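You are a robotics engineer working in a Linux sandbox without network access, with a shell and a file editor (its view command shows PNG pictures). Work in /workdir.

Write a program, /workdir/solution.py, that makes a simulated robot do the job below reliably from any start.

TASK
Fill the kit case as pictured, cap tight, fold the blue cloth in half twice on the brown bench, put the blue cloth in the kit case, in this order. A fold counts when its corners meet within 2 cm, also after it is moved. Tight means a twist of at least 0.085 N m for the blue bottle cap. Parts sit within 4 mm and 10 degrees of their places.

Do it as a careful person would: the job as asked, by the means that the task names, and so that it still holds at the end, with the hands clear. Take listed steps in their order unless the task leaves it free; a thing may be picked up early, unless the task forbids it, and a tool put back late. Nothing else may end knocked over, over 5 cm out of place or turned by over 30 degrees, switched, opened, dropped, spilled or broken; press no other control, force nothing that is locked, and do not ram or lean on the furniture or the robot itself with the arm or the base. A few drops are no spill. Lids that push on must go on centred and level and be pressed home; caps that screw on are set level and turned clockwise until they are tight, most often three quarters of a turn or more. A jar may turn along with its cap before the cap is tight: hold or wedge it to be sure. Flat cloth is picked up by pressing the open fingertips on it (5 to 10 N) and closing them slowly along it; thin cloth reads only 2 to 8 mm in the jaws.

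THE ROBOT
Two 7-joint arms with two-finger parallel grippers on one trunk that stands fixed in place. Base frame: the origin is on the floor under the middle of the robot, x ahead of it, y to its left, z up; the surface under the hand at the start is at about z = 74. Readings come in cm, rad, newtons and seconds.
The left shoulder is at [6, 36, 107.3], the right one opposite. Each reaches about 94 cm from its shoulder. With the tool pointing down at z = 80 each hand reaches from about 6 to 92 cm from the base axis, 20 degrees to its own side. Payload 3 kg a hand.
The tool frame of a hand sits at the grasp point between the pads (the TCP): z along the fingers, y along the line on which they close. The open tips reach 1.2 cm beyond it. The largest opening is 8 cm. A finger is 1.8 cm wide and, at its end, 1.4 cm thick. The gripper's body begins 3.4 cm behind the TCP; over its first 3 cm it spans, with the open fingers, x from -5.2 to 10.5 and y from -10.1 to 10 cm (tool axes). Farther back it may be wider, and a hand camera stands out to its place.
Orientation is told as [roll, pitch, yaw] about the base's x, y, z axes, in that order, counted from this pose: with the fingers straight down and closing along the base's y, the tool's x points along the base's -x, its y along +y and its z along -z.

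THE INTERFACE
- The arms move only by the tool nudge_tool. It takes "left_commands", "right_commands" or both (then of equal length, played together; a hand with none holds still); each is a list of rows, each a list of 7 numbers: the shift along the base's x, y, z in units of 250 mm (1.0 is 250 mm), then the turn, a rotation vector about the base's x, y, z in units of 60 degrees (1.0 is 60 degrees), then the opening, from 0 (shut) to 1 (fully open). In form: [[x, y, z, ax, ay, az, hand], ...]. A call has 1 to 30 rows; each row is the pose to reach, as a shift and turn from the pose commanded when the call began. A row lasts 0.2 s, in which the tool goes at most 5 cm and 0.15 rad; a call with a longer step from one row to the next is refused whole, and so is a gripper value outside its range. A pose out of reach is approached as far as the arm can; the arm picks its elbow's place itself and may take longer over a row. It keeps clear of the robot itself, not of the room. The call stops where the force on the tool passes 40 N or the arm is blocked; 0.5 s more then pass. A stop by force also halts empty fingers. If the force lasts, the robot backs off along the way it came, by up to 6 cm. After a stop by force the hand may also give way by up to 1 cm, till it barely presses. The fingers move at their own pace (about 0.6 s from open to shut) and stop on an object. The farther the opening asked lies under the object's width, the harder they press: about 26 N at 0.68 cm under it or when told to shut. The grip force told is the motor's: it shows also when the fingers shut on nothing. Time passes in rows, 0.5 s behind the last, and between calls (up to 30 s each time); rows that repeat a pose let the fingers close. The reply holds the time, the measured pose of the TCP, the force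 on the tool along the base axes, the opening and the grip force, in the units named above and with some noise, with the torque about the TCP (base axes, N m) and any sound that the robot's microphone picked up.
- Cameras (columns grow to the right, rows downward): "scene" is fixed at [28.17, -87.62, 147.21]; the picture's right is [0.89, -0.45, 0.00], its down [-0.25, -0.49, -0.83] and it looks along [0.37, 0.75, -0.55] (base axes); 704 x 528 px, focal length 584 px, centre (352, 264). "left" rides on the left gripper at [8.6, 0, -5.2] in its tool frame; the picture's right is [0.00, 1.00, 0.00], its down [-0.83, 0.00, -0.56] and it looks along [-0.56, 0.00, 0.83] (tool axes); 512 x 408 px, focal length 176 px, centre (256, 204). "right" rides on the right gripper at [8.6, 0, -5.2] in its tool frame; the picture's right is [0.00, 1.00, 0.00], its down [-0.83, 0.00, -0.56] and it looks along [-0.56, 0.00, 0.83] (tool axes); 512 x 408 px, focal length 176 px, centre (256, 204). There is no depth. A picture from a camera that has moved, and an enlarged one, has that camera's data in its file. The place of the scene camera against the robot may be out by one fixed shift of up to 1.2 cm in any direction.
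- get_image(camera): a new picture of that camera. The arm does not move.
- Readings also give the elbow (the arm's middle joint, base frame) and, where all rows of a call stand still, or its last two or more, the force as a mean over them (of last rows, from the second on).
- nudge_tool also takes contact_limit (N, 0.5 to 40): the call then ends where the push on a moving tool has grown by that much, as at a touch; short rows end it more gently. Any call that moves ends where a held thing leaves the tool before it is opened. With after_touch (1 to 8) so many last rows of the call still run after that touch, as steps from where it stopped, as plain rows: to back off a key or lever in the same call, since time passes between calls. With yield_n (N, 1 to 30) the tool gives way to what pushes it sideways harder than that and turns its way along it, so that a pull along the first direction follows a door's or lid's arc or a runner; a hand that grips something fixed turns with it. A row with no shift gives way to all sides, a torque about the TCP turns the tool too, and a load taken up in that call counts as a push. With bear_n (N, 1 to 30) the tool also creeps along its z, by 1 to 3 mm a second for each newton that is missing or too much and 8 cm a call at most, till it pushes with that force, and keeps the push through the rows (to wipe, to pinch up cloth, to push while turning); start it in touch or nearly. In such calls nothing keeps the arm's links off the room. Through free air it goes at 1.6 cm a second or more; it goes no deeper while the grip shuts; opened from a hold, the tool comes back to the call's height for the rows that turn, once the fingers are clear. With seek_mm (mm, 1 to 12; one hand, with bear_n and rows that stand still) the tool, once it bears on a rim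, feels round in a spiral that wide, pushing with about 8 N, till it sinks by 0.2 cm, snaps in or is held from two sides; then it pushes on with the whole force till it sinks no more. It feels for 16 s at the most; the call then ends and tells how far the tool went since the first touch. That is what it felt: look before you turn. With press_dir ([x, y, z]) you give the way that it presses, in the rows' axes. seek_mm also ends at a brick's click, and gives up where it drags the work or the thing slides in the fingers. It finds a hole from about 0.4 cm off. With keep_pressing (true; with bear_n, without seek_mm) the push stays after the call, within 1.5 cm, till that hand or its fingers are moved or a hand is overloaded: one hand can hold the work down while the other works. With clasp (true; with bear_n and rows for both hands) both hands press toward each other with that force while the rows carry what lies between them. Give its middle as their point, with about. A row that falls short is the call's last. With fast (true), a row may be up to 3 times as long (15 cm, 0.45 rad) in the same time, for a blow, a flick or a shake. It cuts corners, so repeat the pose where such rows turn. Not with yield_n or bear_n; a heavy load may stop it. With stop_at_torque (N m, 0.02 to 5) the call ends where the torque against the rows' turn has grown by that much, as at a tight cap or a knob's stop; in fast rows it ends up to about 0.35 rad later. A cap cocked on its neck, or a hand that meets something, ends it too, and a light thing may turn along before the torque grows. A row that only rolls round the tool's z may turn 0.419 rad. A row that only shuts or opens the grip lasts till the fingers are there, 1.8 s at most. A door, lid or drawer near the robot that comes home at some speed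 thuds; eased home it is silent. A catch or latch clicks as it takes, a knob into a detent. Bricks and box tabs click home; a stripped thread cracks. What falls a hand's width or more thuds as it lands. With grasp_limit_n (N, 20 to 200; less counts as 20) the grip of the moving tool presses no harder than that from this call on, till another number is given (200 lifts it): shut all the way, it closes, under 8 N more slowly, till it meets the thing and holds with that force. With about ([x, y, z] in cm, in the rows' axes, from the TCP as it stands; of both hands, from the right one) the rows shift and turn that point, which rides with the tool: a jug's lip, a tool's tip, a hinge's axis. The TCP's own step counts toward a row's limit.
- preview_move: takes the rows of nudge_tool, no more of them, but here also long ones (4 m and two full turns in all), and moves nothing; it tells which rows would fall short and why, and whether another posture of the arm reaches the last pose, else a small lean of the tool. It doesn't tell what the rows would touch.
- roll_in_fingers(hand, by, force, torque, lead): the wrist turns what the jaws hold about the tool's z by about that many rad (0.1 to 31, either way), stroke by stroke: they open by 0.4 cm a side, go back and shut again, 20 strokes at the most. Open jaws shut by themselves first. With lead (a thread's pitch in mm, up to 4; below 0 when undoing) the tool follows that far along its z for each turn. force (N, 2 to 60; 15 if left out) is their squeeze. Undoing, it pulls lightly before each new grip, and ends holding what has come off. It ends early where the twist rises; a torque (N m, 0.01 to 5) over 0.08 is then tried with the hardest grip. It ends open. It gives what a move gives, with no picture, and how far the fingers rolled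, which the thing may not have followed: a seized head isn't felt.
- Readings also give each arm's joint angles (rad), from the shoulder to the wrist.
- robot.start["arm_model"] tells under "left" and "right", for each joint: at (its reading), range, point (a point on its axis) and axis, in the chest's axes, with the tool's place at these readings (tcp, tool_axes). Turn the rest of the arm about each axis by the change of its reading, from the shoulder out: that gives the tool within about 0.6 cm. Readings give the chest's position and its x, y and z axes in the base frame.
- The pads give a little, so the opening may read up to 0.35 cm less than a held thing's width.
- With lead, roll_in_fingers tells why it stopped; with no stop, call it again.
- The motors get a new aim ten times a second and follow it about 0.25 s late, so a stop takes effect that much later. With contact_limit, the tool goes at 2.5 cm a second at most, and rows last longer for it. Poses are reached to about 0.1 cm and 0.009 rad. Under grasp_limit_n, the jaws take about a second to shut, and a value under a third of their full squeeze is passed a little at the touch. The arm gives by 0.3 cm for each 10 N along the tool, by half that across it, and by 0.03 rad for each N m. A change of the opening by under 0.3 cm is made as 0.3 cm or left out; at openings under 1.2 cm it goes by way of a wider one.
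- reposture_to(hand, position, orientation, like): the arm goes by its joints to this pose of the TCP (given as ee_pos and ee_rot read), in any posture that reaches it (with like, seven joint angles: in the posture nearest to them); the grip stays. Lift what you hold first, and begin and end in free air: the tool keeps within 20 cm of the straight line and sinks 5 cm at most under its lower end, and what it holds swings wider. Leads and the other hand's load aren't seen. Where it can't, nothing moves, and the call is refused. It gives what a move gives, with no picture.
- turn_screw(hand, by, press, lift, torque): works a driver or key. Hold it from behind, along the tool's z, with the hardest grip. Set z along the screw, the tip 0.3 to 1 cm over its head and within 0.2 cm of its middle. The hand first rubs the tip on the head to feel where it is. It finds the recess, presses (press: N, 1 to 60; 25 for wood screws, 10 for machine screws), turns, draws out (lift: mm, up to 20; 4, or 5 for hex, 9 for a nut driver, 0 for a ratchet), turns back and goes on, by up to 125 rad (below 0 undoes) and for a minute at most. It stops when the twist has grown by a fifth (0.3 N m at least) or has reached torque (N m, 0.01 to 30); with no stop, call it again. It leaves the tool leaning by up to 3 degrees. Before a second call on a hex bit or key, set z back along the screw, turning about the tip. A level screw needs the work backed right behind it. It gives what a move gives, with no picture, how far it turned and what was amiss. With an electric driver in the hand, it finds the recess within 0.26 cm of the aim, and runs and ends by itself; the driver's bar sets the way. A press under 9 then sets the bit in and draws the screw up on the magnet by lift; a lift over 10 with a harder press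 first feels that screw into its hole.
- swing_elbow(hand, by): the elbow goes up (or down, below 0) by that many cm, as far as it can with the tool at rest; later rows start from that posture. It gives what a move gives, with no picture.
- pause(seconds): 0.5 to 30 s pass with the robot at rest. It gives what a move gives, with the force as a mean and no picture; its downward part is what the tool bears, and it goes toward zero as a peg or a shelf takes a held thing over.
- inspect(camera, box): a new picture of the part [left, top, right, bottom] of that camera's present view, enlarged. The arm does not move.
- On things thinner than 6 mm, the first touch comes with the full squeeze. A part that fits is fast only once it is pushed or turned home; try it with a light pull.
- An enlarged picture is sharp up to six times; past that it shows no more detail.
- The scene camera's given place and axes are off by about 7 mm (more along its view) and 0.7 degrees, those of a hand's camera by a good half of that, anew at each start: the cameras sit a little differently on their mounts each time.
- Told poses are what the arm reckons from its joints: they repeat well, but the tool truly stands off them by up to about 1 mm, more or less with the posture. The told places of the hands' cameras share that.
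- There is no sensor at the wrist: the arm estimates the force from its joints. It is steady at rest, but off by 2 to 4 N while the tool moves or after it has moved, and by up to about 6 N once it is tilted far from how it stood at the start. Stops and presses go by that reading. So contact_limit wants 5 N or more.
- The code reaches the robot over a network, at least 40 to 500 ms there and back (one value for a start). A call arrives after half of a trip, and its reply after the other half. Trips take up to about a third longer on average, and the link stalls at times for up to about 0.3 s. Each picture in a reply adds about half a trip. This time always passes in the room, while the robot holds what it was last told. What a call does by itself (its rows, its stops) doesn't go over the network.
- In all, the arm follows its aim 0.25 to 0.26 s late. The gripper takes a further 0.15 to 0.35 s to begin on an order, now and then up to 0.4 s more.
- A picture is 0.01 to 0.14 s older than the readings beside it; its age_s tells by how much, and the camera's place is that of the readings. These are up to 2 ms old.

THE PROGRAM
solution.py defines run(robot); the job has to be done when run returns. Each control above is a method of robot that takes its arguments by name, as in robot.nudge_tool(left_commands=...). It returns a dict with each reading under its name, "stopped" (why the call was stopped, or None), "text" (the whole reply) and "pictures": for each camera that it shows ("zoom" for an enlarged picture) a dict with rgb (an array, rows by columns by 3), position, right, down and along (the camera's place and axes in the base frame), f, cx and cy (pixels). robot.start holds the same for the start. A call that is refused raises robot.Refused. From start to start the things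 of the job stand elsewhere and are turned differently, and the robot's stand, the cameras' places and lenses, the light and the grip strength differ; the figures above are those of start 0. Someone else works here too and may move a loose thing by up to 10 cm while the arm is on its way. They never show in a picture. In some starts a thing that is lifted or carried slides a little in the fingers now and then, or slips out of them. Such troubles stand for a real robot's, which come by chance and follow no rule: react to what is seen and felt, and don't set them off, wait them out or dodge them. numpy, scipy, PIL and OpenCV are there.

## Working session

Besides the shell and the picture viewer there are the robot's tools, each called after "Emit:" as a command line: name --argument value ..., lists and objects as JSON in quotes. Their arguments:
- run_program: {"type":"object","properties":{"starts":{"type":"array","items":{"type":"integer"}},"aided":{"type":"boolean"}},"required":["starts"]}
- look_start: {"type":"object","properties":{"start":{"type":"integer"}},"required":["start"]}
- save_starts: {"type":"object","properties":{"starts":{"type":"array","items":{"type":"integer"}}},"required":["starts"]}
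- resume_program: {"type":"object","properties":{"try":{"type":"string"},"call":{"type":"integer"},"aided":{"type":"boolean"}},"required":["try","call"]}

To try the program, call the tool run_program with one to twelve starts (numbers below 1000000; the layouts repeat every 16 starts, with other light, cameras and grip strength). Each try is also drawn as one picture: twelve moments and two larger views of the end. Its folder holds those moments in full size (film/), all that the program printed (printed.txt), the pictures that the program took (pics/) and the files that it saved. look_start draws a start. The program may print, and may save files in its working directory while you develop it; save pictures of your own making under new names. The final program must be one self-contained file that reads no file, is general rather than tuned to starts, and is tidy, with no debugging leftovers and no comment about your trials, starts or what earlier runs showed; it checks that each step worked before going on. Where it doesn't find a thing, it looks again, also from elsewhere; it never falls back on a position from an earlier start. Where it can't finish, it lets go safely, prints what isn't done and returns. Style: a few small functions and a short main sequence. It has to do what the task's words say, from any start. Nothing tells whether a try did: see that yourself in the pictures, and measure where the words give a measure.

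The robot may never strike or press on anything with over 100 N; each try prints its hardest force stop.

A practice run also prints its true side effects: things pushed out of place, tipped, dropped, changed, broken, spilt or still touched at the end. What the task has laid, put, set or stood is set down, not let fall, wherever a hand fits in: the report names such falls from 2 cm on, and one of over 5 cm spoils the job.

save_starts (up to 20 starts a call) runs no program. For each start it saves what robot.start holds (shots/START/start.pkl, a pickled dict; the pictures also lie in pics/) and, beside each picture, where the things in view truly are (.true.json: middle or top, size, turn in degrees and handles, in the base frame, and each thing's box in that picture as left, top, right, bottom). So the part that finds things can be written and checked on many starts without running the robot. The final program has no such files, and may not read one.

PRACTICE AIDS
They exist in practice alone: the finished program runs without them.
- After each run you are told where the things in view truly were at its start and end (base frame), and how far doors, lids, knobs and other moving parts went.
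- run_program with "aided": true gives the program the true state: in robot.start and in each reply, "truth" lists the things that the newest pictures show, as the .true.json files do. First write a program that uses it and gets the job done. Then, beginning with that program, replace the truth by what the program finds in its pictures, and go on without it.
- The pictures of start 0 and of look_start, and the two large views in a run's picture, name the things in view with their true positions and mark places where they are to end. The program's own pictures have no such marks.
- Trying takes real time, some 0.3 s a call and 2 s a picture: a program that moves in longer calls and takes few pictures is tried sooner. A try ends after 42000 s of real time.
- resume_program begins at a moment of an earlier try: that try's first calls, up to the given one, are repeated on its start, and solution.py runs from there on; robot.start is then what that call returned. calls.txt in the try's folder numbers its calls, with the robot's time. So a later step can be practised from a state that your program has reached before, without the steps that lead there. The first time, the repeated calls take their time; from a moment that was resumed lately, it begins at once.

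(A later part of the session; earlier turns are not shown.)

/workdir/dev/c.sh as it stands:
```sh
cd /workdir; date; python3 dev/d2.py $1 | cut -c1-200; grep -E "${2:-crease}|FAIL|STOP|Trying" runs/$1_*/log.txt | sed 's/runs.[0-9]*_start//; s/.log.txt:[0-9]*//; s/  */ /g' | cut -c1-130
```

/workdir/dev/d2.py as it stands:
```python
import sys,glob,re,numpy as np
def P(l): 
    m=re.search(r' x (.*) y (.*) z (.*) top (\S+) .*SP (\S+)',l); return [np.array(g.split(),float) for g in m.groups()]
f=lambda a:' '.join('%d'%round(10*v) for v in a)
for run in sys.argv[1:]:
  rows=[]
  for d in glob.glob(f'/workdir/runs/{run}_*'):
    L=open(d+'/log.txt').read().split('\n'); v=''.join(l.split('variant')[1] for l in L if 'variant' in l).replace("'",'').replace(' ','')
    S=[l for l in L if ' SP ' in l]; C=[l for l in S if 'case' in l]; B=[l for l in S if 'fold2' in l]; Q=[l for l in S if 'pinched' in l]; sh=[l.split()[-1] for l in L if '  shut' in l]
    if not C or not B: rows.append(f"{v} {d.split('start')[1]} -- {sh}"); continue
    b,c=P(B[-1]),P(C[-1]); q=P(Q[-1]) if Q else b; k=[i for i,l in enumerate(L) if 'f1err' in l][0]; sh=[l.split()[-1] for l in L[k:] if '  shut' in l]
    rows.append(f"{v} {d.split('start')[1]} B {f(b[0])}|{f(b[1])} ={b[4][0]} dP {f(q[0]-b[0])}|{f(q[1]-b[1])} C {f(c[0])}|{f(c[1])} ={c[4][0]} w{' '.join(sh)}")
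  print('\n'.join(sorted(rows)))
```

Emit:
run_program --starts '[112,115,116,122,124,125,128,131,132,138,140,141]' --aided true

```text
start 112: the program ran to its end; ended at 239 s after 105 calls; force stops 0; side effects: none; picture: runs/148_start112/film.png
truly, at the start (base frame, cm): silver dip bottle middle [71.6, 45.4, 77.6], turned 162.0 degrees; red polish pot middle [42.6, 40.7, 76.1], turned 57.0 degrees; round brush middle [70.7, 36.8, 79.2], turned 89.0 degrees; blue bottle cap middle [42.3, 31.1, 74.8], turned 29.0 degrees; white pot lid middle [52.6, 33.1, 74.5], turned 79.0 degrees; blue cloth middle [51.8, 6.5, 74.0], its own corners [[35.5, 21.6, 74.1], [36.8, -8.7, 74.1], [67.1, -8.0, 74.1], [65.9, 22.2, 74.1]], 100% lying open; brown bench top [64.0, 8.0, 74.0], turned -90.0 degrees; kit case top [46.0, -22.0, 74.4], turned -90.0 degrees; kit case middle [49.0, -22.0, 75.5], turned -90.0 degrees; brush block middle [70.7, 36.8, 75.2], turned -91.0 degrees
truly, at the end (base frame, cm): silver dip bottle middle [71.6, 45.4, 77.6], turned 162.0 degrees; red polish pot middle [42.6, 40.7, 76.1], turned 57.0 degrees; round brush middle [70.7, 36.8, 79.2], turned 89.0 degrees; blue bottle cap middle [42.3, 31.1, 74.8], turned 29.0 degrees; white pot lid middle [52.6, 33.1, 74.5], turned 79.0 degrees; blue cloth middle [46.0, -20.0, 75.0], its own corners [[38.5, -13.1, 74.6], [39.7, -13.1, 75.2], [38.5, -14.5, 75.2], [38.0, -13.1, 74.5]], 26% lying open; brown bench top [64.0, 8.0, 74.0], turned -90.0 degrees; kit case top [46.0, -22.0, 74.4], turned -90.0 degrees; kit case middle [49.0, -22.0, 75.5], turned -90.0 degrees; care kit leaflet middle [84.4, -3.9, 87.3], turned -85.0 degrees; brush block middle [70.7, 36.8, 75.2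], turned -91.0 degrees

start 115: the program ran to its end; ended at 252 s after 126 calls; force stops 0; side effects: none; picture: runs/148_start115/film.png
truly, at the start (base frame, cm): silver dip bottle middle [39.7, 26.0, 77.6], turned 147.0 degrees; red polish pot middle [69.7, 16.2, 76.2], turned 85.0 degrees; round brush middle [51.9, 34.2, 79.2], turned 119.0 degrees; blue bottle cap middle [64.9, 40.7, 74.8], turned 70.0 degrees; white pot lid middle [40.7, 39.1, 74.5], turned 68.0 degrees; blue cloth middle [57.2, 5.3, 74.0], its own corners [[40.7, 20.2, 74.1], [42.4, -10.1, 74.1], [72.7, -9.0, 74.1], [71.1, 21.2, 74.1]], 100% lying open; brown bench top [64.0, 3.0, 74.0], turned -90.0 degrees; kit case top [46.0, -27.0, 74.4], turned -90.0 degrees; brush block middle [51.9, 34.2, 75.2], turned -61.0 degrees; kit case middle [49.0, -27.0, 75.5], turned -90.0 degrees
truly, at the end (base frame, cm): silver dip bottle middle [39.7, 26.0, 77.6], turned 147.0 degrees; red polish pot middle [62.3, 15.2, 76.1], turned 83.0 degrees; round brush middle [51.9, 34.2, 79.2], turned 119.0 degrees; blue bottle cap middle [64.9, 40.7, 74.8], turned 70.0 degrees; white pot lid middle [40.7, 39.1, 74.5], turned 68.0 degrees; blue cloth middle [45.5, -24.8, 75.3], its own corners [[38.0, -18.6, 74.6], [37.9, -18.5, 75.4], [38.7, -19.5, 75.2], [37.5, -18.6, 74.5]], 24% lying open; brown bench top [64.0, 3.0, 74.0], turned -90.0 degrees; kit case top [46.0, -27.0, 74.4], turned -90.0 degrees; kit case middle [49.0, -27.0, 75.5], turned -90.0 degrees; brush block middle [51.9, 34.2, 75.2], turned -61.0 degrees; care kit leaflet middle [83.7, -9.0, 87.3], turned -94.0 degrees

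start 116: the program ran to its end; ended at 240 s after 114 calls; force stops 0; side effects: none; picture: runs/148_start116/film.png
truly, at the start (base frame, cm): silver dip bottle middle [42.5, 38.1, 77.6], turned -62.0 degrees; red polish pot middle [51.6, 26.2, 76.1], turned -141.0 degrees; round brush middle [58.8, 34.0, 79.2], turned 97.0 degrees; blue bottle cap middle [57.8, 26.9, 74.8], turned -94.0 degrees; white pot lid middle [41.2, 30.7, 74.5], turned 141.0 degrees; blue cloth middle [49.1, 2.2, 74.0], its own corners [[33.4, 17.9, 74.1], [33.5, -12.4, 74.1], [63.8, -12.9, 74.1], [63.8, 17.4, 74.1]], 100% lying open; brown bench top [64.0, 3.0, 74.0], turned -90.0 degrees; kit case top [46.0, -27.0, 74.4], turned -90.0 degrees; brush block middle [58.8, 34.0, 75.2], turned -83.0 degrees; kit case middle [49.0, -27.0, 75.5], turned -90.0 degrees; care kit leaflet middle [85.5, 14.3, 87.3], turned -95.0 degrees
truly, at the end (base frame, cm): silver dip bottle middle [42.5, 38.1, 77.6], turned -62.0 degrees; red polish pot middle [51.6, 26.2, 76.1], turned -141.0 degrees; round brush middle [58.8, 34.0, 79.2], turned 97.0 degrees; blue bottle cap middle [57.8, 26.9, 74.8], turned -94.0 degrees; white pot lid middle [41.2, 30.7, 74.5], turned 141.0 degrees; blue cloth middle [45.4, -25.4, 74.9], its own corners [[37.5, -18.6, 74.5], [38.2, -18.4, 75.2], [38.3, -19.9, 75.2], [38.2, -18.5, 74.5]], 23% lying open; brown bench top [64.0, 3.0, 74.0], turned -90.0 degrees; kit case top [46.0, -27.0, 74.4], turned -90.0 degrees; kit case middle [49.0, -27.0, 75.5], turned -90.0 degrees; brush block middle [58.8, 34.0, 75.2], turned -83.0 degrees

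start 122: the program ran to its end; ended at 253 s after 118 calls; force stops 0; side effects: none; picture: runs/148_start122/film.png
truly, at the start (base frame, cm): silver dip bottle middle [39.0, 36.7, 77.6], turned -144.0 degrees; red polish pot middle [48.9, 32.5, 76.1], turned -74.0 degrees; round brush middle [51.5, 39.3, 79.2], turned 96.0 degrees; blue bottle cap middle [42.9, 53.5, 74.8], turned 52.0 degrees; white pot lid middle [35.7, 28.6, 74.5], turned -115.0 degrees; blue cloth middle [53.0, 6.7, 74.0], its own corners [[36.9, 22.0, 74.1], [37.7, -8.2, 74.1], [68.1, -8.0, 74.1], [67.3, 22.2, 74.1]], 100% lying open; brown bench top [64.0, 8.0, 74.0], turned -90.0 degrees; kit case top [46.0, -22.0, 74.4], turned -90.0 degrees; brush block middle [51.5, 39.3, 75.2], turned -84.0 degrees; kit case middle [49.0, -22.0, 75.5], turned -90.0 degrees
truly, at the end (base frame, cm): silver dip bottle middle [39.0, 36.7, 77.6], turned -144.0 degrees; red polish pot middle [48.9, 32.5, 76.1], turned -74.0 degrees; round brush middle [51.5, 39.3, 79.2], turned 96.0 degrees; blue bottle cap middle [42.9, 53.5, 74.8], turned 52.0 degrees; white pot lid middle [35.7, 28.6, 74.5], turned -115.0 degrees; blue cloth middle [45.8, -20.8, 75.1], its own corners [[37.9, -14.9, 74.5], [37.8, -14.9, 75.2], [38.2, -14.7, 75.1], [38.5, -14.9, 74.5]], 24% lying open; brown bench top [64.0, 8.0, 74.0], turned -90.0 degrees; kit case top [46.0, -22.0, 74.4], turned -90.0 degrees; kit case middle [49.0, -22.0, 75.5], turned -90.0 degrees; brush block middle [51.5, 39.3, 75.2], turned -84.0 degrees

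start 124: the program ran to its end; ended at 228 s after 107 calls; force stops 0; side effects: none; picture: runs/148_start124/film.png
truly, at the start (base frame, cm): silver dip bottle middle [64.6, 27.8, 77.6], turned -18.0 degrees; red polish pot middle [48.7, 21.5, 76.1], turned 161.0 degrees; round brush middle [70.7, 20.5, 79.2], turned 67.0 degrees; blue bottle cap middle [58.5, 32.6, 74.8], turned -101.0 degrees; white pot lid middle [44.9, 28.4, 74.5], turned -148.0 degrees; blue cloth middle [49.7, -7.0, 74.0], its own corners [[31.3, 5.4, 74.1], [37.2, -24.3, 74.1], [67.1, -18.9, 74.1], [61.2, 10.8, 74.1]], 100% lying open; brown bench top [64.0, -7.0, 74.0], turned -90.0 degrees; kit case top [46.0, -37.0, 74.4], turned -90.0 degrees; care kit leaflet middle [84.4, -12.4, 87.3], turned -87.0 degrees; kit case middle [49.0, -37.0, 75.5], turned -90.0 degrees; brush block middle [70.7, 20.5, 75.2], turned -113.0 degrees
truly, at the end (base frame, cm): silver dip bottle middle [64.6, 27.8, 77.6], turned -18.0 degrees; red polish pot middle [48.7, 21.5, 76.1], turned 161.0 degrees; round brush middle [70.7, 20.5, 79.2], turned 67.0 degrees; blue bottle cap middle [58.5, 32.6, 74.8], turned -101.0 degrees; white pot lid middle [44.9, 28.4, 74.5], turned -148.0 degrees; blue cloth middle [45.9, -36.4, 75.3], its own corners [[38.6, -30.4, 74.5], [37.9, -30.9, 74.8], [37.8, -30.5, 74.8], [38.6, -31.0, 74.5]], 23% lying open; brown bench top [64.0, -7.0, 74.0], turned -90.0 degrees; kit case top [46.0, -37.0, 74.4], turned -90.0 degrees; kit case middle [49.0, -37.0, 75.5], turned -90.0 degrees; care kit leaflet middle [84.4, -12.4, 87.3], turned -87.0 degrees

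start 125: the program ran to its end; ended at 236 s after 105 calls; force stops 0; side effects: none; picture: runs/148_start125/film.png
truly, at the start (base frame, cm): silver dip bottle middle [49.0, 33.4, 77.6], turned 43.0 degrees; red polish pot middle [53.9, 23.8, 76.1], turned -135.0 degrees; round brush middle [63.9, 19.2, 79.2], turned 95.0 degrees; blue bottle cap middle [47.2, 21.2, 74.8], turned 39.0 degrees; white pot lid middle [64.5, 34.8, 74.5], turned 169.0 degrees; blue cloth middle [57.0, -3.2, 74.0], its own corners [[39.2, 10.2, 74.1], [43.6, -19.8, 74.1], [73.7, -16.0, 74.1], [69.4, 13.9, 74.1]], 100% lying open; brown bench top [69.0, -2.0, 74.0], turned -90.0 degrees; kit case top [51.0, -32.0, 74.4], turned -90.0 degrees; brush block middle [63.9, 19.2, 75.2], turned -85.0 degrees; kit case middle [54.0, -32.0, 75.5], turned -90.0 degrees; care kit leaflet middle [88.5, 1.6, 87.3], turned -79.0 degrees
truly, at the end (base frame, cm): silver dip bottle middle [49.0, 33.4, 77.6], turned 43.0 degrees; red polish pot middle [53.9, 23.8, 76.1], turned -135.0 degrees; round brush middle [63.9, 19.2, 79.2], turned 95.0 degrees; blue bottle cap middle [47.2, 21.2, 74.8], turned 39.0 degrees; white pot lid middle [64.5, 34.8, 74.5], turned 169.0 degrees; blue cloth middle [50.9, -31.4, 75.2], its own corners [[43.4, -25.3, 74.6], [43.4, -25.4, 75.0], [43.3, -25.2, 75.1], [43.6, -25.3, 74.5]], 24% lying open; brown bench top [69.0, -2.0, 74.0], turned -90.0 degrees; kit case top [51.0, -32.0, 74.4], turned -90.0 degrees; kit case middle [54.0, -32.0, 75.5], turned -90.0 degrees

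start 128: the program ran to its end; ended at 282 s after 114 calls; force stops 0; side effects: none; picture: runs/148_start128/film.png
truly, at the start (base frame, cm): silver dip bottle middle [71.6, 45.4, 77.6], turned 162.0 degrees; red polish pot middle [42.6, 40.7, 76.1], turned 57.0 degrees; round brush middle [70.7, 36.9, 79.2], turned 89.0 degrees; blue bottle cap middle [42.3, 31.1, 74.8], turned 29.0 degrees; white pot lid middle [52.5, 33.1, 74.5], turned 79.0 degrees; blue cloth middle [51.8, 6.5, 74.0], its own corners [[35.5, 21.6, 74.1], [36.8, -8.7, 74.1], [67.1, -8.0, 74.1], [65.9, 22.3, 74.1]], 100% lying open; brown bench top [64.0, 8.0, 74.0], turned -90.0 degrees; kit case top [46.0, -22.0, 74.4], turned -90.0 degrees; care kit leaflet middle [84.4, -3.9, 87.3], turned -85.0 degrees; kit case middle [49.0, -22.0, 75.5], turned -90.0 degrees
truly, at the end (base frame, cm): silver dip bottle middle [71.6, 45.4, 77.6], turned 162.0 degrees; red polish pot middle [42.6, 40.7, 76.1], turned 57.0 degrees; blue bottle cap middle [42.3, 31.1, 74.8], turned 29.0 degrees; white pot lid middle [52.5, 33.1, 74.5], turned 79.0 degrees; blue cloth middle [45.5, -20.0, 75.2], its own corners [[37.6, -13.6, 74.5], [37.2, -14.0, 75.2], [37.5, -15.4, 75.2], [38.9, -13.6, 74.5]], 24% lying open; brown bench top [64.0, 8.0, 74.0], turned -90.0 degrees; kit case top [46.0, -22.0, 74.4], turned -90.0 degrees; kit case middle [49.0, -22.0, 75.5], turned -90.0 degrees; care kit leaflet middle [84.4, -3.9, 87.3], turned -85.0 degrees; brush block middle [70.7, 36.9, 75.2], turned -91.0 degrees

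start 131: the program ran to its end; ended at 238 s after 117 calls; force stops 0; side effects: none; picture: runs/148_start131/film.png
truly, at the start (base frame, cm): silver dip bottle middle [39.7, 26.0, 77.6], turned 147.0 degrees; red polish pot middle [69.7, 16.2, 76.2], turned 85.0 degrees; round brush middle [51.9, 34.2, 79.2], turned 119.0 degrees; blue bottle cap middle [64.9, 40.7, 74.8], turned 70.0 degrees; white pot lid middle [40.7, 39.1, 74.5], turned 68.0 degrees; blue cloth middle [57.2, 5.3, 74.0], its own corners [[40.7, 20.2, 74.1], [42.4, -10.1, 74.1], [72.7, -9.0, 74.1], [71.1, 21.2, 74.1]], 100% lying open; brown bench top [64.0, 3.0, 74.0], turned -90.0 degrees; kit case top [46.0, -27.0, 74.4], turned -90.0 degrees; brush block middle [51.9, 34.2, 75.2], turned -61.0 degrees; kit case middle [49.0, -27.0, 75.5], turned -90.0 degrees; care kit leaflet middle [83.7, -9.0, 87.3], turned -94.0 degrees
truly, at the end (base frame, cm): silver dip bottle middle [39.7, 26.0, 77.6], turned 147.0 degrees; red polish pot middle [63.0, 14.7, 76.1], turned 83.0 degrees; round brush middle [51.9, 34.2, 79.2], turned 119.0 degrees; blue bottle cap middle [64.9, 40.7, 74.8], turned 70.0 degrees; white pot lid middle [40.7, 39.1, 74.5], turned 68.0 degrees; blue cloth middle [46.1, -24.8, 75.3], its own corners [[38.4, -18.5, 74.6], [39.3, -18.4, 75.1], [38.2, -19.7, 74.9], [38.3, -18.5, 74.5]], 24% lying open; brown bench top [64.0, 3.0, 74.0], turned -90.0 degrees; kit case top [46.0, -27.0, 74.4], turned -90.0 degrees; kit case middle [49.0, -27.0, 75.5], turned -90.0 degrees; brush block middle [51.9, 34.2, 75.2], turned -61.0 degrees; care kit leaflet middle [83.7, -9.0, 87.3], turned -94.0 degrees

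start 132: the program ran to its end; ended at 272 s after 114 calls; force stops 0; side effects: none; picture: runs/148_start132/film.png
truly, at the start (base frame, cm): silver dip bottle middle [42.5, 38.1, 77.6], turned -62.0 degrees; red polish pot middle [51.6, 26.2, 76.1], turned -141.0 degrees; round brush middle [58.8, 34.0, 79.2], turned 97.0 degrees; blue bottle cap middle [57.8, 26.9, 74.8], turned -94.0 degrees; white pot lid middle [41.2, 30.7, 74.5], turned 141.0 degrees; blue cloth middle [49.1, 2.2, 74.0], its own corners [[33.4, 17.9, 74.1], [33.5, -12.4, 74.1], [63.8, -12.9, 74.1], [63.8, 17.4, 74.1]], 100% lying open; brown bench top [64.0, 3.0, 74.0], turned -90.0 degrees; kit case top [46.0, -27.0, 74.4], turned -90.0 degrees; brush block middle [58.8, 34.0, 75.2], turned -83.0 degrees; kit case middle [49.0, -27.0, 75.5], turned -90.0 degrees; care kit leaflet middle [85.5, 14.3, 87.3], turned -95.0 degrees
truly, at the end (base frame, cm): silver dip bottle middle [42.5, 38.1, 77.6], turned -62.0 degrees; red polish pot middle [51.6, 26.2, 76.1], turned -141.0 degrees; round brush middle [58.8, 34.0, 79.2], turned 97.0 degrees; blue bottle cap middle [57.8, 26.9, 74.8], turned -94.0 degrees; white pot lid middle [41.2, 30.7, 74.5], turned 141.0 degrees; blue cloth middle [45.5, -24.5, 75.4], its own corners [[37.7, -18.3, 74.5], [38.3, -18.2, 75.0], [38.2, -19.4, 75.2], [38.0, -18.3, 74.5]], 22% lying open; brown bench top [64.0, 3.0, 74.0], turned -90.0 degrees; kit case top [46.0, -27.0, 74.4], turned -90.0 degrees; kit case middle [49.0, -27.0, 75.5], turned -90.0 degrees; brush block middle [58.8, 34.0, 75.2], turned -83.0 degrees

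start 138: the program ran to its end; ended at 236 s after 117 calls; force stops 0; side effects: none; picture: runs/148_start138/film.png
truly, at the start (base frame, cm): silver dip bottle middle [39.0, 36.7, 77.6], turned -144.0 degrees; red polish pot middle [48.9, 32.5, 76.1], turned -74.0 degrees; round brush middle [51.5, 39.3, 79.2], turned 96.0 degrees; blue bottle cap middle [42.9, 53.5, 74.8], turned 52.0 degrees; white pot lid middle [35.7, 28.6, 74.5], turned -115.0 degrees; blue cloth middle [53.0, 6.7, 74.0], its own corners [[36.9, 22.0, 74.1], [37.7, -8.2, 74.1], [68.1, -8.0, 74.1], [67.3, 22.2, 74.1]], 100% lying open; brown bench top [64.0, 8.0, 74.0], turned -90.0 degrees; kit case top [46.0, -22.0, 74.4], turned -90.0 degrees; brush block middle [51.5, 39.3, 75.2], turned -84.0 degrees; care kit leaflet middle [82.1, 19.5, 87.3], turned -103.0 degrees; kit case middle [49.0, -22.0, 75.5], turned -90.0 degrees
truly, at the end (base frame, cm): silver dip bottle middle [39.0, 36.7, 77.6], turned -144.0 degrees; red polish pot middle [48.9, 32.5, 76.1], turned -74.0 degrees; round brush middle [51.5, 39.3, 79.2], turned 96.0 degrees; blue bottle cap middle [42.9, 53.5, 74.8], turned 52.0 degrees; white pot lid middle [35.7, 28.6, 74.5], turned -115.0 degrees; blue cloth middle [45.9, -19.5, 75.2], its own corners [[38.1, -13.5, 74.6], [39.4, -13.2, 75.0], [38.1, -14.4, 74.8], [37.8, -13.3, 74.5]], 23% lying open; brown bench top [64.0, 8.0, 74.0], turned -90.0 degrees; kit case top [46.0, -22.0, 74.4], turned -90.0 degrees; kit case middle [49.0, -22.0, 75.5], turned -90.0 degrees; brush block middle [51.5, 39.3, 75.2], turned -84.0 degrees

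start 140: the program ran to its end; ended at 228 s after 111 calls; force stops 0; side effects: none; picture: runs/148_start140/film.png
truly, at the start (base frame, cm): silver dip bottle middle [64.6, 27.8, 77.6], turned -18.0 degrees; red polish pot middle [48.7, 21.5, 76.1], turned 161.0 degrees; round brush middle [70.7, 20.5, 79.2], turned 67.0 degrees; blue bottle cap middle [58.5, 32.6, 74.8], turned -101.0 degrees; white pot lid middle [44.9, 28.4, 74.5], turned -148.0 degrees; blue cloth middle [49.7, -7.0, 74.0], its own corners [[31.3, 5.4, 74.1], [37.2, -24.3, 74.1], [67.1, -18.9, 74.1], [61.2, 10.8, 74.1]], 100% lying open; brown bench top [64.0, -7.0, 74.0], turned -90.0 degrees; kit case top [46.0, -37.0, 74.4], turned -90.0 degrees; kit case middle [49.0, -37.0, 75.5], turned -90.0 degrees; brush block middle [70.7, 20.5, 75.2], turned -113.0 degrees; care kit leaflet middle [84.4, -12.4, 87.3], turned -87.0 degrees
truly, at the end (base frame, cm): silver dip bottle middle [64.6, 27.8, 77.6], turned -18.0 degrees; red polish pot middle [48.7, 21.5, 76.1], turned 161.0 degrees; round brush middle [70.7, 20.5, 79.2], turned 67.0 degrees; blue bottle cap middle [58.5, 32.6, 74.8], turned -101.0 degrees; white pot lid middle [44.9, 28.4, 74.5], turned -148.0 degrees; blue cloth middle [45.7, -35.4, 75.3], its own corners [[38.4, -29.4, 74.6], [37.9, -29.8, 74.9], [36.9, -31.2, 74.8], [38.4, -29.5, 74.5]], 24% lying open; brown bench top [64.0, -7.0, 74.0], turned -90.0 degrees; kit case top [46.0, -37.0, 74.4], turned -90.0 degrees; kit case middle [49.0, -37.0, 75.5], turned -90.0 degrees; care kit leaflet middle [84.4, -12.4, 87.3], turned -87.0 degrees

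start 141: the program ran to its end; ended at 225 s after 112 calls; force stops 0; side effects: none; picture: runs/148_start141/film.png
truly, at the start (base frame, cm): silver dip bottle middle [49.0, 33.3, 77.6], turned 43.0 degrees; red polish pot middle [53.9, 23.8, 76.1], turned -135.0 degrees; round brush middle [63.9, 19.2, 79.2], turned 95.0 degrees; blue bottle cap middle [47.2, 21.2, 74.8], turned 39.0 degrees; white pot lid middle [64.6, 34.8, 74.5], turned 169.0 degrees; blue cloth middle [57.0, -3.2, 74.0], its own corners [[39.2, 10.1, 74.1], [43.6, -19.8, 74.1], [73.7, -16.0, 74.1], [69.4, 13.9, 74.1]], 100% lying open; brown bench top [69.0, -2.0, 74.0], turned -90.0 degrees; kit case top [51.0, -32.0, 74.4], turned -90.0 degrees; kit case middle [54.0, -32.0, 75.5], turned -90.0 degrees; brush block middle [63.9, 19.2, 75.2], turned -85.0 degrees
truly, at the end (base frame, cm): silver dip bottle middle [49.0, 33.3, 77.6], turned 43.0 degrees; red polish pot middle [53.9, 23.8, 76.1], turned -135.0 degrees; round brush middle [63.9, 19.2, 79.2], turned 95.0 degrees; blue bottle cap middle [47.2, 21.2, 74.8], turned 39.0 degrees; white pot lid middle [64.6, 34.8, 74.5], turned 169.0 degrees; blue cloth middle [50.5, -30.2, 75.2], its own corners [[42.7, -22.9, 75.0], [43.1, -24.8, 75.5], [47.9, -34.4, 76.8], [42.4, -23.1, 74.5]], 25% lying open; brown bench top [69.0, -2.0, 74.0], turned -90.0 degrees; kit case top [51.0, -32.0, 74.4], turned -90.0 degrees; kit case middle [54.0, -32.0, 75.5], turned -90.0 degrees
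```

```bash
cd /workdir; sh dev/c.sh 148 'f1err'
```

```text
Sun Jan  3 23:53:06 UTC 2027
{drift:2.0} 128 B -9 -8 -5|-2 10 -1 =1.6 dP -1 -3 -5|1 -5 -12 C -13 -17 -14|0 -4 -18 =2.4 w0.33 0.46
{drift:2.0} 131 B -1 9 -1|-5 6 -3 =1.8 dP 0 -1 -2|1 0 -5 C 1 10 -1|0 1 -12 =1.7 w0.31 0.37
{drift:2.0} 132 B -5 -3 -3|-1 3 -3 =0.8 dP -2 -1 -3|1 1 -7 C -3 3 2|0 1 -11 =1.4 w0.42 0.34
{drift:2.0} 138 B 5 12 0|-1 3 -8 =1.6 dP -1 0 -1|-1 -1 -2 C 3 16 3|-2 1 -11 =1.8 w0.37 0.36
{drift:2.0} 140 B 4 -3 -1|5 4 1 =0.9 dP -2 -2 -13|-1 1 -12 C 0 -5 -15|1 -3 -17 =2.4 w0.34 0.36
{drift:2.0} 141 B 4 69 28|3 -66 -121 =12.6 dP -1 -12 -7|2 -10 31 C 3 7 55|2 -17 -113 =12.8 w0.94 u0.22 0.46
{pre:1.3,out:1.2} 112 B 1 11 1|-2 6 -3 =1.4 dP 0 -3 -3|0 -5 -8 C 5 17 5|0 0 -14 =1.8 w0.35 0.41
{pre:1.3,out:1.2} 115 B 5 1 9|5 5 -1 =1.6 dP 0 0 -6|0 2 -5 C 5 4 12|0 1 -9 =1.7 w0.79 u0.26 0.69
{pre:1.3,out:1.2} 116 B -12 -12 -8|-1 7 -3 =1.6 dP 0 -2 -6|1 -4 -11 C -7 0 1|-1 1 -14 =1.7 w0.32 0.4
{pre:1.3,out:1.2} 122 B -4 -2 0|-2 4 -3 =0.9 dP 0 0 2|1 2 8 C -6 -7 -3|0 0 2 =1.0 w0.42 0.65
{pre:1.3,out:1.2} 124 B 10 -1 -1|7 1 0 =1.4 dP 0 0 1|1 3 10 C 0 -7 -8|6 1 5 =1.0 w1.06 u0.32 0.61
{pre:1.3,out:1.2} 125 B -3 -1 -1|0 4 -1 =0.9 dP -1 -1 1|1 2 9 C -2 -2 -3|0 -1 1 =0.7 w0.36 0.62
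112 f1err [ 0.3 -0.4 0.1] [1.5 0.4 0.2] [15.9 31. ]
115 f1err [0.7 0.5 0. ] [-0.4 1.1 0.1] [15.7 31.2]
116 f1err [-1. -0.4 0. ] [-0.2 0.5 0.1] [15.4 31.2]
122 f1err [-0.1 -0.3 0. ] [0.2 0.5 0.1] [15.7 31.1]
124 f1err [1.6 0.5 0.4] [0.2 1.2 0.2] [15.9 31.2]
125 f1err [-0.1 -0.1 0.2] [0.6 0.5 0.1] [15.7 30.9]
128 f1err [-0.7 -0.6 0. ] [0.1 0.4 0.1] [15.3 31.2]
131 f1err [ 0.1 -0.6 0.1] [1.2 0.3 0.2] [15.9 31. ]
132 f1err [-0.4 -0.3 0. ] [0.4 0.5 0.3] [15.8 31. ]
138 f1err [ 0.7 -0.4 0.1] [1.6 0.4 0.2] [16.2 31.2]
140 f1err [0.5 0.2 0.2] [0.3 1.1 0.1] [15.8 31. ]
141 f1err [0.4 0. 1.1] [0.2 0.9 0.1] [15.7 31. ]
```

```bash
cd /workdir && wc -l src/*.py && cat src/a_head.py src/b_see.py
```

```text
  107 src/a_head.py
  220 src/b_see.py
  143 src/c_rig.py
  449 src/d_kit.py
  237 src/e_cloth.py
   29 src/z_main.py
 1185 total
"""Fill the care kit case, fold the blue cloth twice and lay it in the case.

Lengths are in cm and angles in degrees, in the base frame, unless a name says otherwise.
"""
from collections import namedtuple
from contextlib import suppress
from itertools import product

import cv2
import numpy as np
from scipy.optimize import least_squares
from scipy.spatial.distance import cdist
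from scipy.spatial.transform import Rotation

X, Y, Z = np.eye(3)
SIDE = {"left": 1, "right": -1}
BENCH, FLOOR, RIM = 74.0, 74.4, 77.0  # heights of the bench top and of the case's floor and rim
TIP = 1.2                             # fingertips beyond the tool point
HOVER = 89.0                          # tool height for close looks and for travel


class Failed(Exception):
    """A step could not be done."""


class Slipped(Failed):
    """A step went wrong in a way that a new attempt can mend."""


# ---------------------------------------------------------------- geometry

def unit(v):
    return v / np.linalg.norm(v)


def at(p, z):
    return np.array([p[0], p[1], z], float)


def gap(p, q):
    return np.hypot(p[0] - q[0], p[1] - q[1])


def way(angle):
    return np.array([np.cos(np.radians(angle)), np.sin(np.radians(angle)), 0.0])


def bearing(v):
    return np.degrees(np.arctan2(v[1], v[0]))


def spin(axis, angle):
    return Rotation.from_rotvec(np.radians(angle) * axis)


def facing(yaw):
    """Fingers straight down, the camera looking along way(yaw), the jaws closing across it."""
    return spin(Z, yaw) * spin(Y, 180)


def pitch(direction, angle):
    """The turn that tips what is upright toward this direction."""
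    return spin(np.cross(Z, direction), angle)


def shoulder(hand):
    return np.array([6.0, 36.0 * SIDE[hand], 0.0])


def azimuth(hand, p):
    return bearing(p - shoulder(hand))


def within_reach(hand, p):
    """The nearest point that is neither too near the shoulder nor too far from it."""
    away = at(p, 0) - shoulder(hand)
    return at(shoulder(hand) + unit(away) * np.clip(np.linalg.norm(away), 30, 82), p[2])


def lathe(*rings):
    """Points on a round body, given as (height, radius) pairs."""
    return np.array([z * Z + r * way(a) for z, r in rings for a in range(0, 360, 10)])


def block(dx, dy, low, high):
    return np.array([(x, y, z) for x in (-dx, dx) for y in (-dy, dy) for z in (low, high)])


# grip: height of the tool point over the foot; shape: the piece of the thing that has the colour.
Thing = namedtuple("Thing", "width height grip colour shape")
THINGS = {
    "bottle": Thing(3.4, 7.2, 4.4, "white", lathe((4.65, 1.78), (5.05, 1.75), (7.25, 0.92))),
    "cap": Thing(2.45, 1.6, 1.45, "navy", lathe((0.0, 1.21), (1.55, 1.26))),
    "pot": Thing(3.9, 4.3, 4.05, "red", lathe((0.1, 1.99), (3.7, 2.0), (4.3, 1.8))),
    "lid": Thing(4.0, 1.0, 1.4, "white", lathe((0.15, 2.06), (1.02, 2.07))),
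    "brush": Thing(1.25, 9.4, 6.5, "black", lathe((7.05, 0.59), (8.7, 0.74), (9.25, 0.58))),
    "foam": Thing(6.0, 2.8, None, "slate", block(2.95, 10.28, 0.4, 2.8)),
}
# Colours along the axis, as (colour, heights), that tell which way a fallen part points.
TAILS = {"bottle": (("white", (0.4, 0.8)), ("blue", (1.8, 2.5, 3.2, 3.9))),
         "brush": (("orange", (0.6, 1.5, 2.5, 3.5, 4.5, 5.2)),)}
# Half circles that show from the side: (height, radius, 0 for the near half or 180 for the far one, colour within).
EDGES = {"bottle": ((0.1, 1.7, 0, "white"), (1.77, 1.72, 0, "blue"), (4.55, 1.72, 0, "white")),
         "cap": ((0.03, 1.22, 0, "navy"), (1.62, 1.22, 180, "navy")),
         "pot": ((0.05, 1.95, 0, "red"), (3.55, 1.95, 0, "red"), (4.37, 1.7, 0, "red"), (4.33, 1.75, 180, "red")),
         "lid": ((0.0, 2.0, 0, "white"), (1.03, 2.0, 180, "white")),
         "brush": ((0.0, 0.5, 0, "orange"), (6.0, 0.57, 0, "black"), (7.2, 0.6, 0, "black"), (9.4, 0.55, 180, "black"))}


# ---------------------------------------------------------------- seeing

RAYS = np.array([way(a)[:2] for a in range(0, 360, 15)]).T


def neutral(rgb):
    """What grey looks like to this camera: the gripper's body if it shows, else as reckoned from the bench's brown."""
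    body = np.log(np.median(rgb[-20:-4, 150:360], (0, 1)) + 2)
    tones = np.log(cv2.blur(np.float32(rgb[:255, 96:416]), (5, 5)) + 2).reshape(-1, 3)
    tones = tones[(tones @ (1, 0, -1) > 0.2) & (abs(tones @ (1, -2, 1) + 0.05) < 0.13)]
    warm = tones @ (1, 0, -1)
    reckoned = np.median(tones[abs(warm - np.percentile(warm, 75)) < 0.08], 0) + (0.28, 0.51, 0.76) if len(warm) > 999 else body
    return np.exp(body if np.ptp(body - reckoned) < 0.06 else reckoned)


class View:
    """One picture with its camera; colours are taken relative to grey."""

    def __init__(self, picture, grey, mount):
        self.f, self.centre = picture["f"], np.array([picture["cx"], picture["cy"]])
        self.told = np.array(picture["position"]), np.array([picture[k] for k in ("right", "down", "along")])
        self.remount(mount)
        rgb = (cv2.GaussianBlur(np.float32(picture["rgb"]), (0, 0), 0.9) + 2) / grey
        red, green, blue = np.moveaxis(np.log(rgb), 2, 0)
        self.warm, self.purple = red - blue, red + blue - 2 * green
        self.brown = (self.warm > 0.3) & (abs(self.purple) < 0.13)
        self.light = rgb[..., 1] / (np.median(rgb[self.brown, 1]) if self.brown.mean() > 0.05 else 0.55)
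        self.tone = np.log(self.light) + 0.5j * self.warm
        self.masks = self.classify()

    def remount(self, mount):
        """Apply a correction (shift, then turn in degrees) given in the camera's own axes."""
        self.eye = self.told[0] + mount[:3] @ self.told[1]
        self.axes = Rotation.from_rotvec(np.radians(mount[3:])).as_matrix() @ self.told[1]

    def pixel(self, points):
        local = (points - self.eye) @ self.axes.T
        return self.centre + self.f * local[..., :2] / np.maximum(local[..., 2:], 1e-3)

    def point(self, pixels, z):
        ray = (pixels - self.centre) / self.f @ self.axes[:2] + self.axes[2]
        return self.eye + ray * (z - self.eye[2]) / np.minimum(ray[..., 2:], -1e-3)

    def sample(self, layer, points):
        """The layer's values at these points; nan outside the picture."""
        u, v = np.moveaxis(np.floor(self.pixel(points)).astype(int), -1, 0)
        inside = (u >= 0) & (v >= 0) & (u < layer.shape[1]) & (v < layer.shape[0])
        return np.where(inside, layer[v * inside, u * inside], np.nan)

    def classify(self):
        warm, purple, light = self.warm, self.purple, self.light
        return {"white": (warm > -0.2) & (warm < 0.27) & (light > 0.9) & (purple < 0.07),
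                "black": (warm > -0.3) & (warm < 0.22) & (light < 1.15),
                "slate": (warm > -0.25) & (warm + 0.2 * light < 0.21),
                "navy": (warm < -0.05) & (purple > 0.04) & (light < 1.1),
                "blue": (warm < -0.15) & (purple > -0.3),
                "orange": (warm > 0.64) & (purple < 0.15),
                "red": (warm > 0.05) & ((purple > 0.22) | (purple > 0.07) & (light > 1.3))}

    def outlines(self, colour):
        """The convex outline of each patch of this colour, as evenly spaced pixels."""
        size = 3 + 2 * int((0.3 if colour == "slate" else 0.1) * self.f / (self.eye[2] - BENCH))
        disc = cv2.getStructuringElement(cv2.MORPH_ELLIPSE, (size, size))
        mask = np.uint8(self.masks[colour])
        mask = cv2.morphologyEx(mask, cv2.MORPH_CLOSE if colour == "red" else cv2.MORPH_OPEN, disc)
        for contour in cv2.findContours(mask, cv2.RETR_LIST, cv2.CHAIN_APPROX_SIMPLE)[0]:
            if cv2.contourArea(contour, oriented=True) < -15:
                hull = cv2.convexHull(contour)[:, 0] + 0.5
                run = np.cumsum(np.linalg.norm(hull - np.roll(hull, 1, 0), axis=1))
                even = np.linspace(0, run[-1], 80, endpoint=False)
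                yield np.stack([np.interp(even, run, c, period=run[-1]) for c in hull.T], 1)

    def grain(self, points):
        """The size of a pixel at these points, in cm."""
        return (points.mean(0) - self.eye) @ self.axes[2] / self.f

    def excess(self, outline, points):
        """How far the outline reaches beyond the points' silhouette, in each direction."""
        return ((outline @ RAYS).max(0) - (self.pixel(points) @ RAYS).max(0)) * self.grain(points)

    def misfit(self, outline, points):
        """How far each point of the outline lies outside the points' silhouette."""
        pixels = self.pixel(points)
        hull = pixels[cv2.convexHull(np.float32(pixels), returnPoints=False)[:, 0]]
        normals = (np.roll(hull, -1, 0) - hull) @ [[0, -1], [1, 0]]
        normals /= np.linalg.norm(normals, axis=1, keepdims=True) + 1e-12
        return (outline @ normals.T - (hull * normals).sum(1)).max(1) * self.grain(points)


# place: the middle of the foot, on the surface; yaw: for a lying part, the way from its foot to its top.
Sighting = namedtuple("Sighting", "error place yaw lying view outline")


def posed(points, place, yaw, lying=False):
    if lying:
        points = spin(Y, 90).apply(points) + points[:, 0].max() * Z
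    return spin(Z, yaw).apply(points) + place


def fit(view, name, outline, level=BENCH, heading=None):
    """The pose that best explains the outline: upright, or lying along the heading."""
    shape, lying, yaw = THINGS[name].shape, heading is not None, heading or 0
    middle = posed(shape, level * Z, yaw, lying).mean(0)
    flat = view.point(outline, middle[2])
    start = at((flat.min(0) + flat.max(0)) / 2 - middle, level)
    if abs(view.excess(outline, posed(shape, start, yaw, lying)).mean()) > 0.15 * THINGS[name].width + 0.2:
        return None
    best = least_squares(lambda p: np.r_[view.misfit(outline, posed(shape, at(p, level), yaw + p[2], lying)),
                                         p[2] * (1 if name in TAILS else 0.002)], at(start, 0), loss="soft_l1", f_scale=0.05)
    return Sighting(np.percentile(abs(best.fun), 70), at(best.x, level), yaw + best.x[2], lying, view, outline)


def headings(view, name, outline, level):
    """The ways in which a fallen part with this outline may point."""
    if name not in TAILS:
        return range(0, 360, 60)
    shape, ways = THINGS[name].shape, np.array([way(a) for a in range(0, 360, 2)])
    head = view.point(outline.mean(0), level + shape[:, 0].max())
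    votes = np.mean([np.mean([view.sample(view.masks[colour], head + (z - shape[:, 2].mean()) * ways) == 1 for z in heights], 0)
                     for colour, heights in TAILS[name]], 0)
    return [bearing(ways[votes > 0.7].sum(0))] if votes.max() > 0.7 else []


def plausible(name, seen):
    """Does the outline fit, has it bench or cloth around it, and is a blue label there only on the bottle?"""
    view, thing = seen.view, THINGS[name]
    distance = np.linalg.norm(seen.place - view.eye)
    if seen.error > 0.06 + 0.004 * distance + 0.04 * thing.shape[:, 1].max() or distance > 65:
        return False
    middle = seen.outline.mean(0)
    if name == "brush" and view.sample(view.masks["black"], view.point(middle, BENCH)) != 1:
        return False
    if name == "foam" or seen.lying and name in TAILS:
        return True
    if seen.place[2] > BENCH and name not in TAILS:
        return seen.error < 0.04 + 0.002 * distance
    label = view.sample(view.masks["blue"], seen.place + lathe((2, 1.6), (3, 1.6))) == 1
    spokes = seen.outline - middle
    ring = view.point(seen.outline + spokes * (0.1 + 2.5 / np.linalg.norm(spokes, axis=1, keepdims=True)), BENCH)
    ground = view.sample(view.brown | (view.warm < -0.3) & (view.purple < 0.12), ring) == 1
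    return ground.mean() > 0.45 and label.mean() > 0.1 if name == "bottle" else ground.mean() > 0.7


def sightings(view, name, level=BENCH):
    """For each patch that may be the thing, its likeliest pose."""
    for outline in view.outlines(THINGS[name].colour):
        fits = [fit(view, name, outline, level)]
        if name in TAILS or name != "foam" and not (fits[0] and fits[0].error < 0.04):
            fits += [fit(view, name, outline, level, heading) for heading in headings(view, name, outline, level)]
        fits = [seen for seen in fits if seen and plausible(name, seen)]
        if fits:
            yield min(fits, key=lambda seen: seen.error + 0.03 * seen.lying)


def upside_down(name, seen):
    """Upright, the cap and the lid show a plain top and the pot shows its pale polish."""
    view, thing = seen.view, THINGS[name]
    rings = [np.median(view.sample(view.light, seen.place + lathe((thing.height, k * thing.width)))) for k in (0.1, 0.3, 0.4, 0.45)]
    return not seen.lying and name not in TAILS and (min(rings) > 0.75 * max(rings)) == (name == "pot")


def spot(view, name, near=None, level=BENCH):
    """The best sighting of the thing in this view, or None."""
    return min(sightings(view, name, level), default=None,
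               key=lambda seen: seen.error + (0 if near is None else 0.02 * gap(seen.place, near)))


def lattice(a, b):
    return np.array([i * a + j * b for i in range(-6, 7) for j in range(-6, 7)])


def match(view, edges, pivot, offsets, tilts=(0,)):
    """Of these offsets of a body's foot from the pivot, and tilts about it toward the camera, where its edges show best."""
    toward, scores = bearing(view.eye - pivot), np.zeros((len(tilts), len(offsets)))
    for score, tilt in zip(scores, tilts):
        turn = pitch(way(toward), tilt)
        for height, radius, side, colour in edges:
            spokes = turn.apply([way(toward + side + a) for a in range(-72, 73, 8)])
            arcs = pivot + turn.apply(offsets + height * Z)[:, None] + radius * spokes
            step = sum(np.sign(d) * view.sample(view.tone, arcs + d * spokes) for d in (-0.1, -0.06, -0.02, 0.02, 0.06, 0.1)) / 3
            within, beyond = (view.sample(view.masks[colour], arcs + d * spokes) == 1 if colour else 1 for d in (-0.2, 0.2))
            score += (np.nan_to_num(np.tanh(2 * abs(step))) * (0.3 + 0.7 * within) + 0.3 * (within > beyond)).mean(1) / len(edges)
        score -= min(abs(tilt), 15) / 300
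    i, j = np.unravel_index(scores.argmax(), scores.shape)
    return offsets[j], tilts[i], scores.max()


def see_seat(view, edges, place):
    """Where the upright thing with these edges stands near the place, and how clearly it shows."""
    for step in (0.08, 0.015):
        offset, _, score = match(view, edges, place, lattice(step * X, step * Y))
        place = place + offset
    return place, score


def see_held(view, name, grip, foot):
    """Where the foot of the held part is, and how far the part has swung in the fingers toward the camera."""
    toward, edges = unit(at(view.eye - grip, 0)), EDGES[name]
    offset, tilt, _ = match(view, edges, grip, foot - grip - np.outer(np.arange(-0.5, 3.5, 0.08), Z), range(-50, 51))
    offset, tilt, score = match(view, edges, grip, offset + lattice(0.02 * Z, 0.025 * np.cross(Z, toward)), tilt + np.linspace(-2, 2, 13))
    if score < 0.3:
        return foot, None
    seen = grip + pitch(toward, tilt).apply(offset)
    return view.point(view.pixel(seen), foot[2]) if abs(seen[2] - foot[2]) < 0.3 else seen, tilt


def solve_mount(name, seen):
    """The camera correction that makes several sightings of one thing agree, and what misfit is left."""
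    def residuals(p):
        mount, place, yaw, stretch, blur = p[:6], at(p[6:8], BENCH), p[8], p[9:11], p[11]
        points = posed(THINGS[name].shape * (1 + at(stretch, 0)), place, yaw)
        for s in seen:
            s.view.remount(mount)
        misfits = [s.view.misfit(s.outline, points) + blur * s.view.grain(points) for s in seen]
        return np.r_[np.concatenate(misfits), 0.08 * mount, yaw / 100, 2 * stretch]
    start = np.r_[np.zeros(6), seen[0].place[:2], seen[0].yaw, np.zeros(3)]
    best = least_squares(residuals, start, loss="soft_l1", f_scale=0.03)
    return best.x[:6], np.percentile(abs(best.fun), 85)
```

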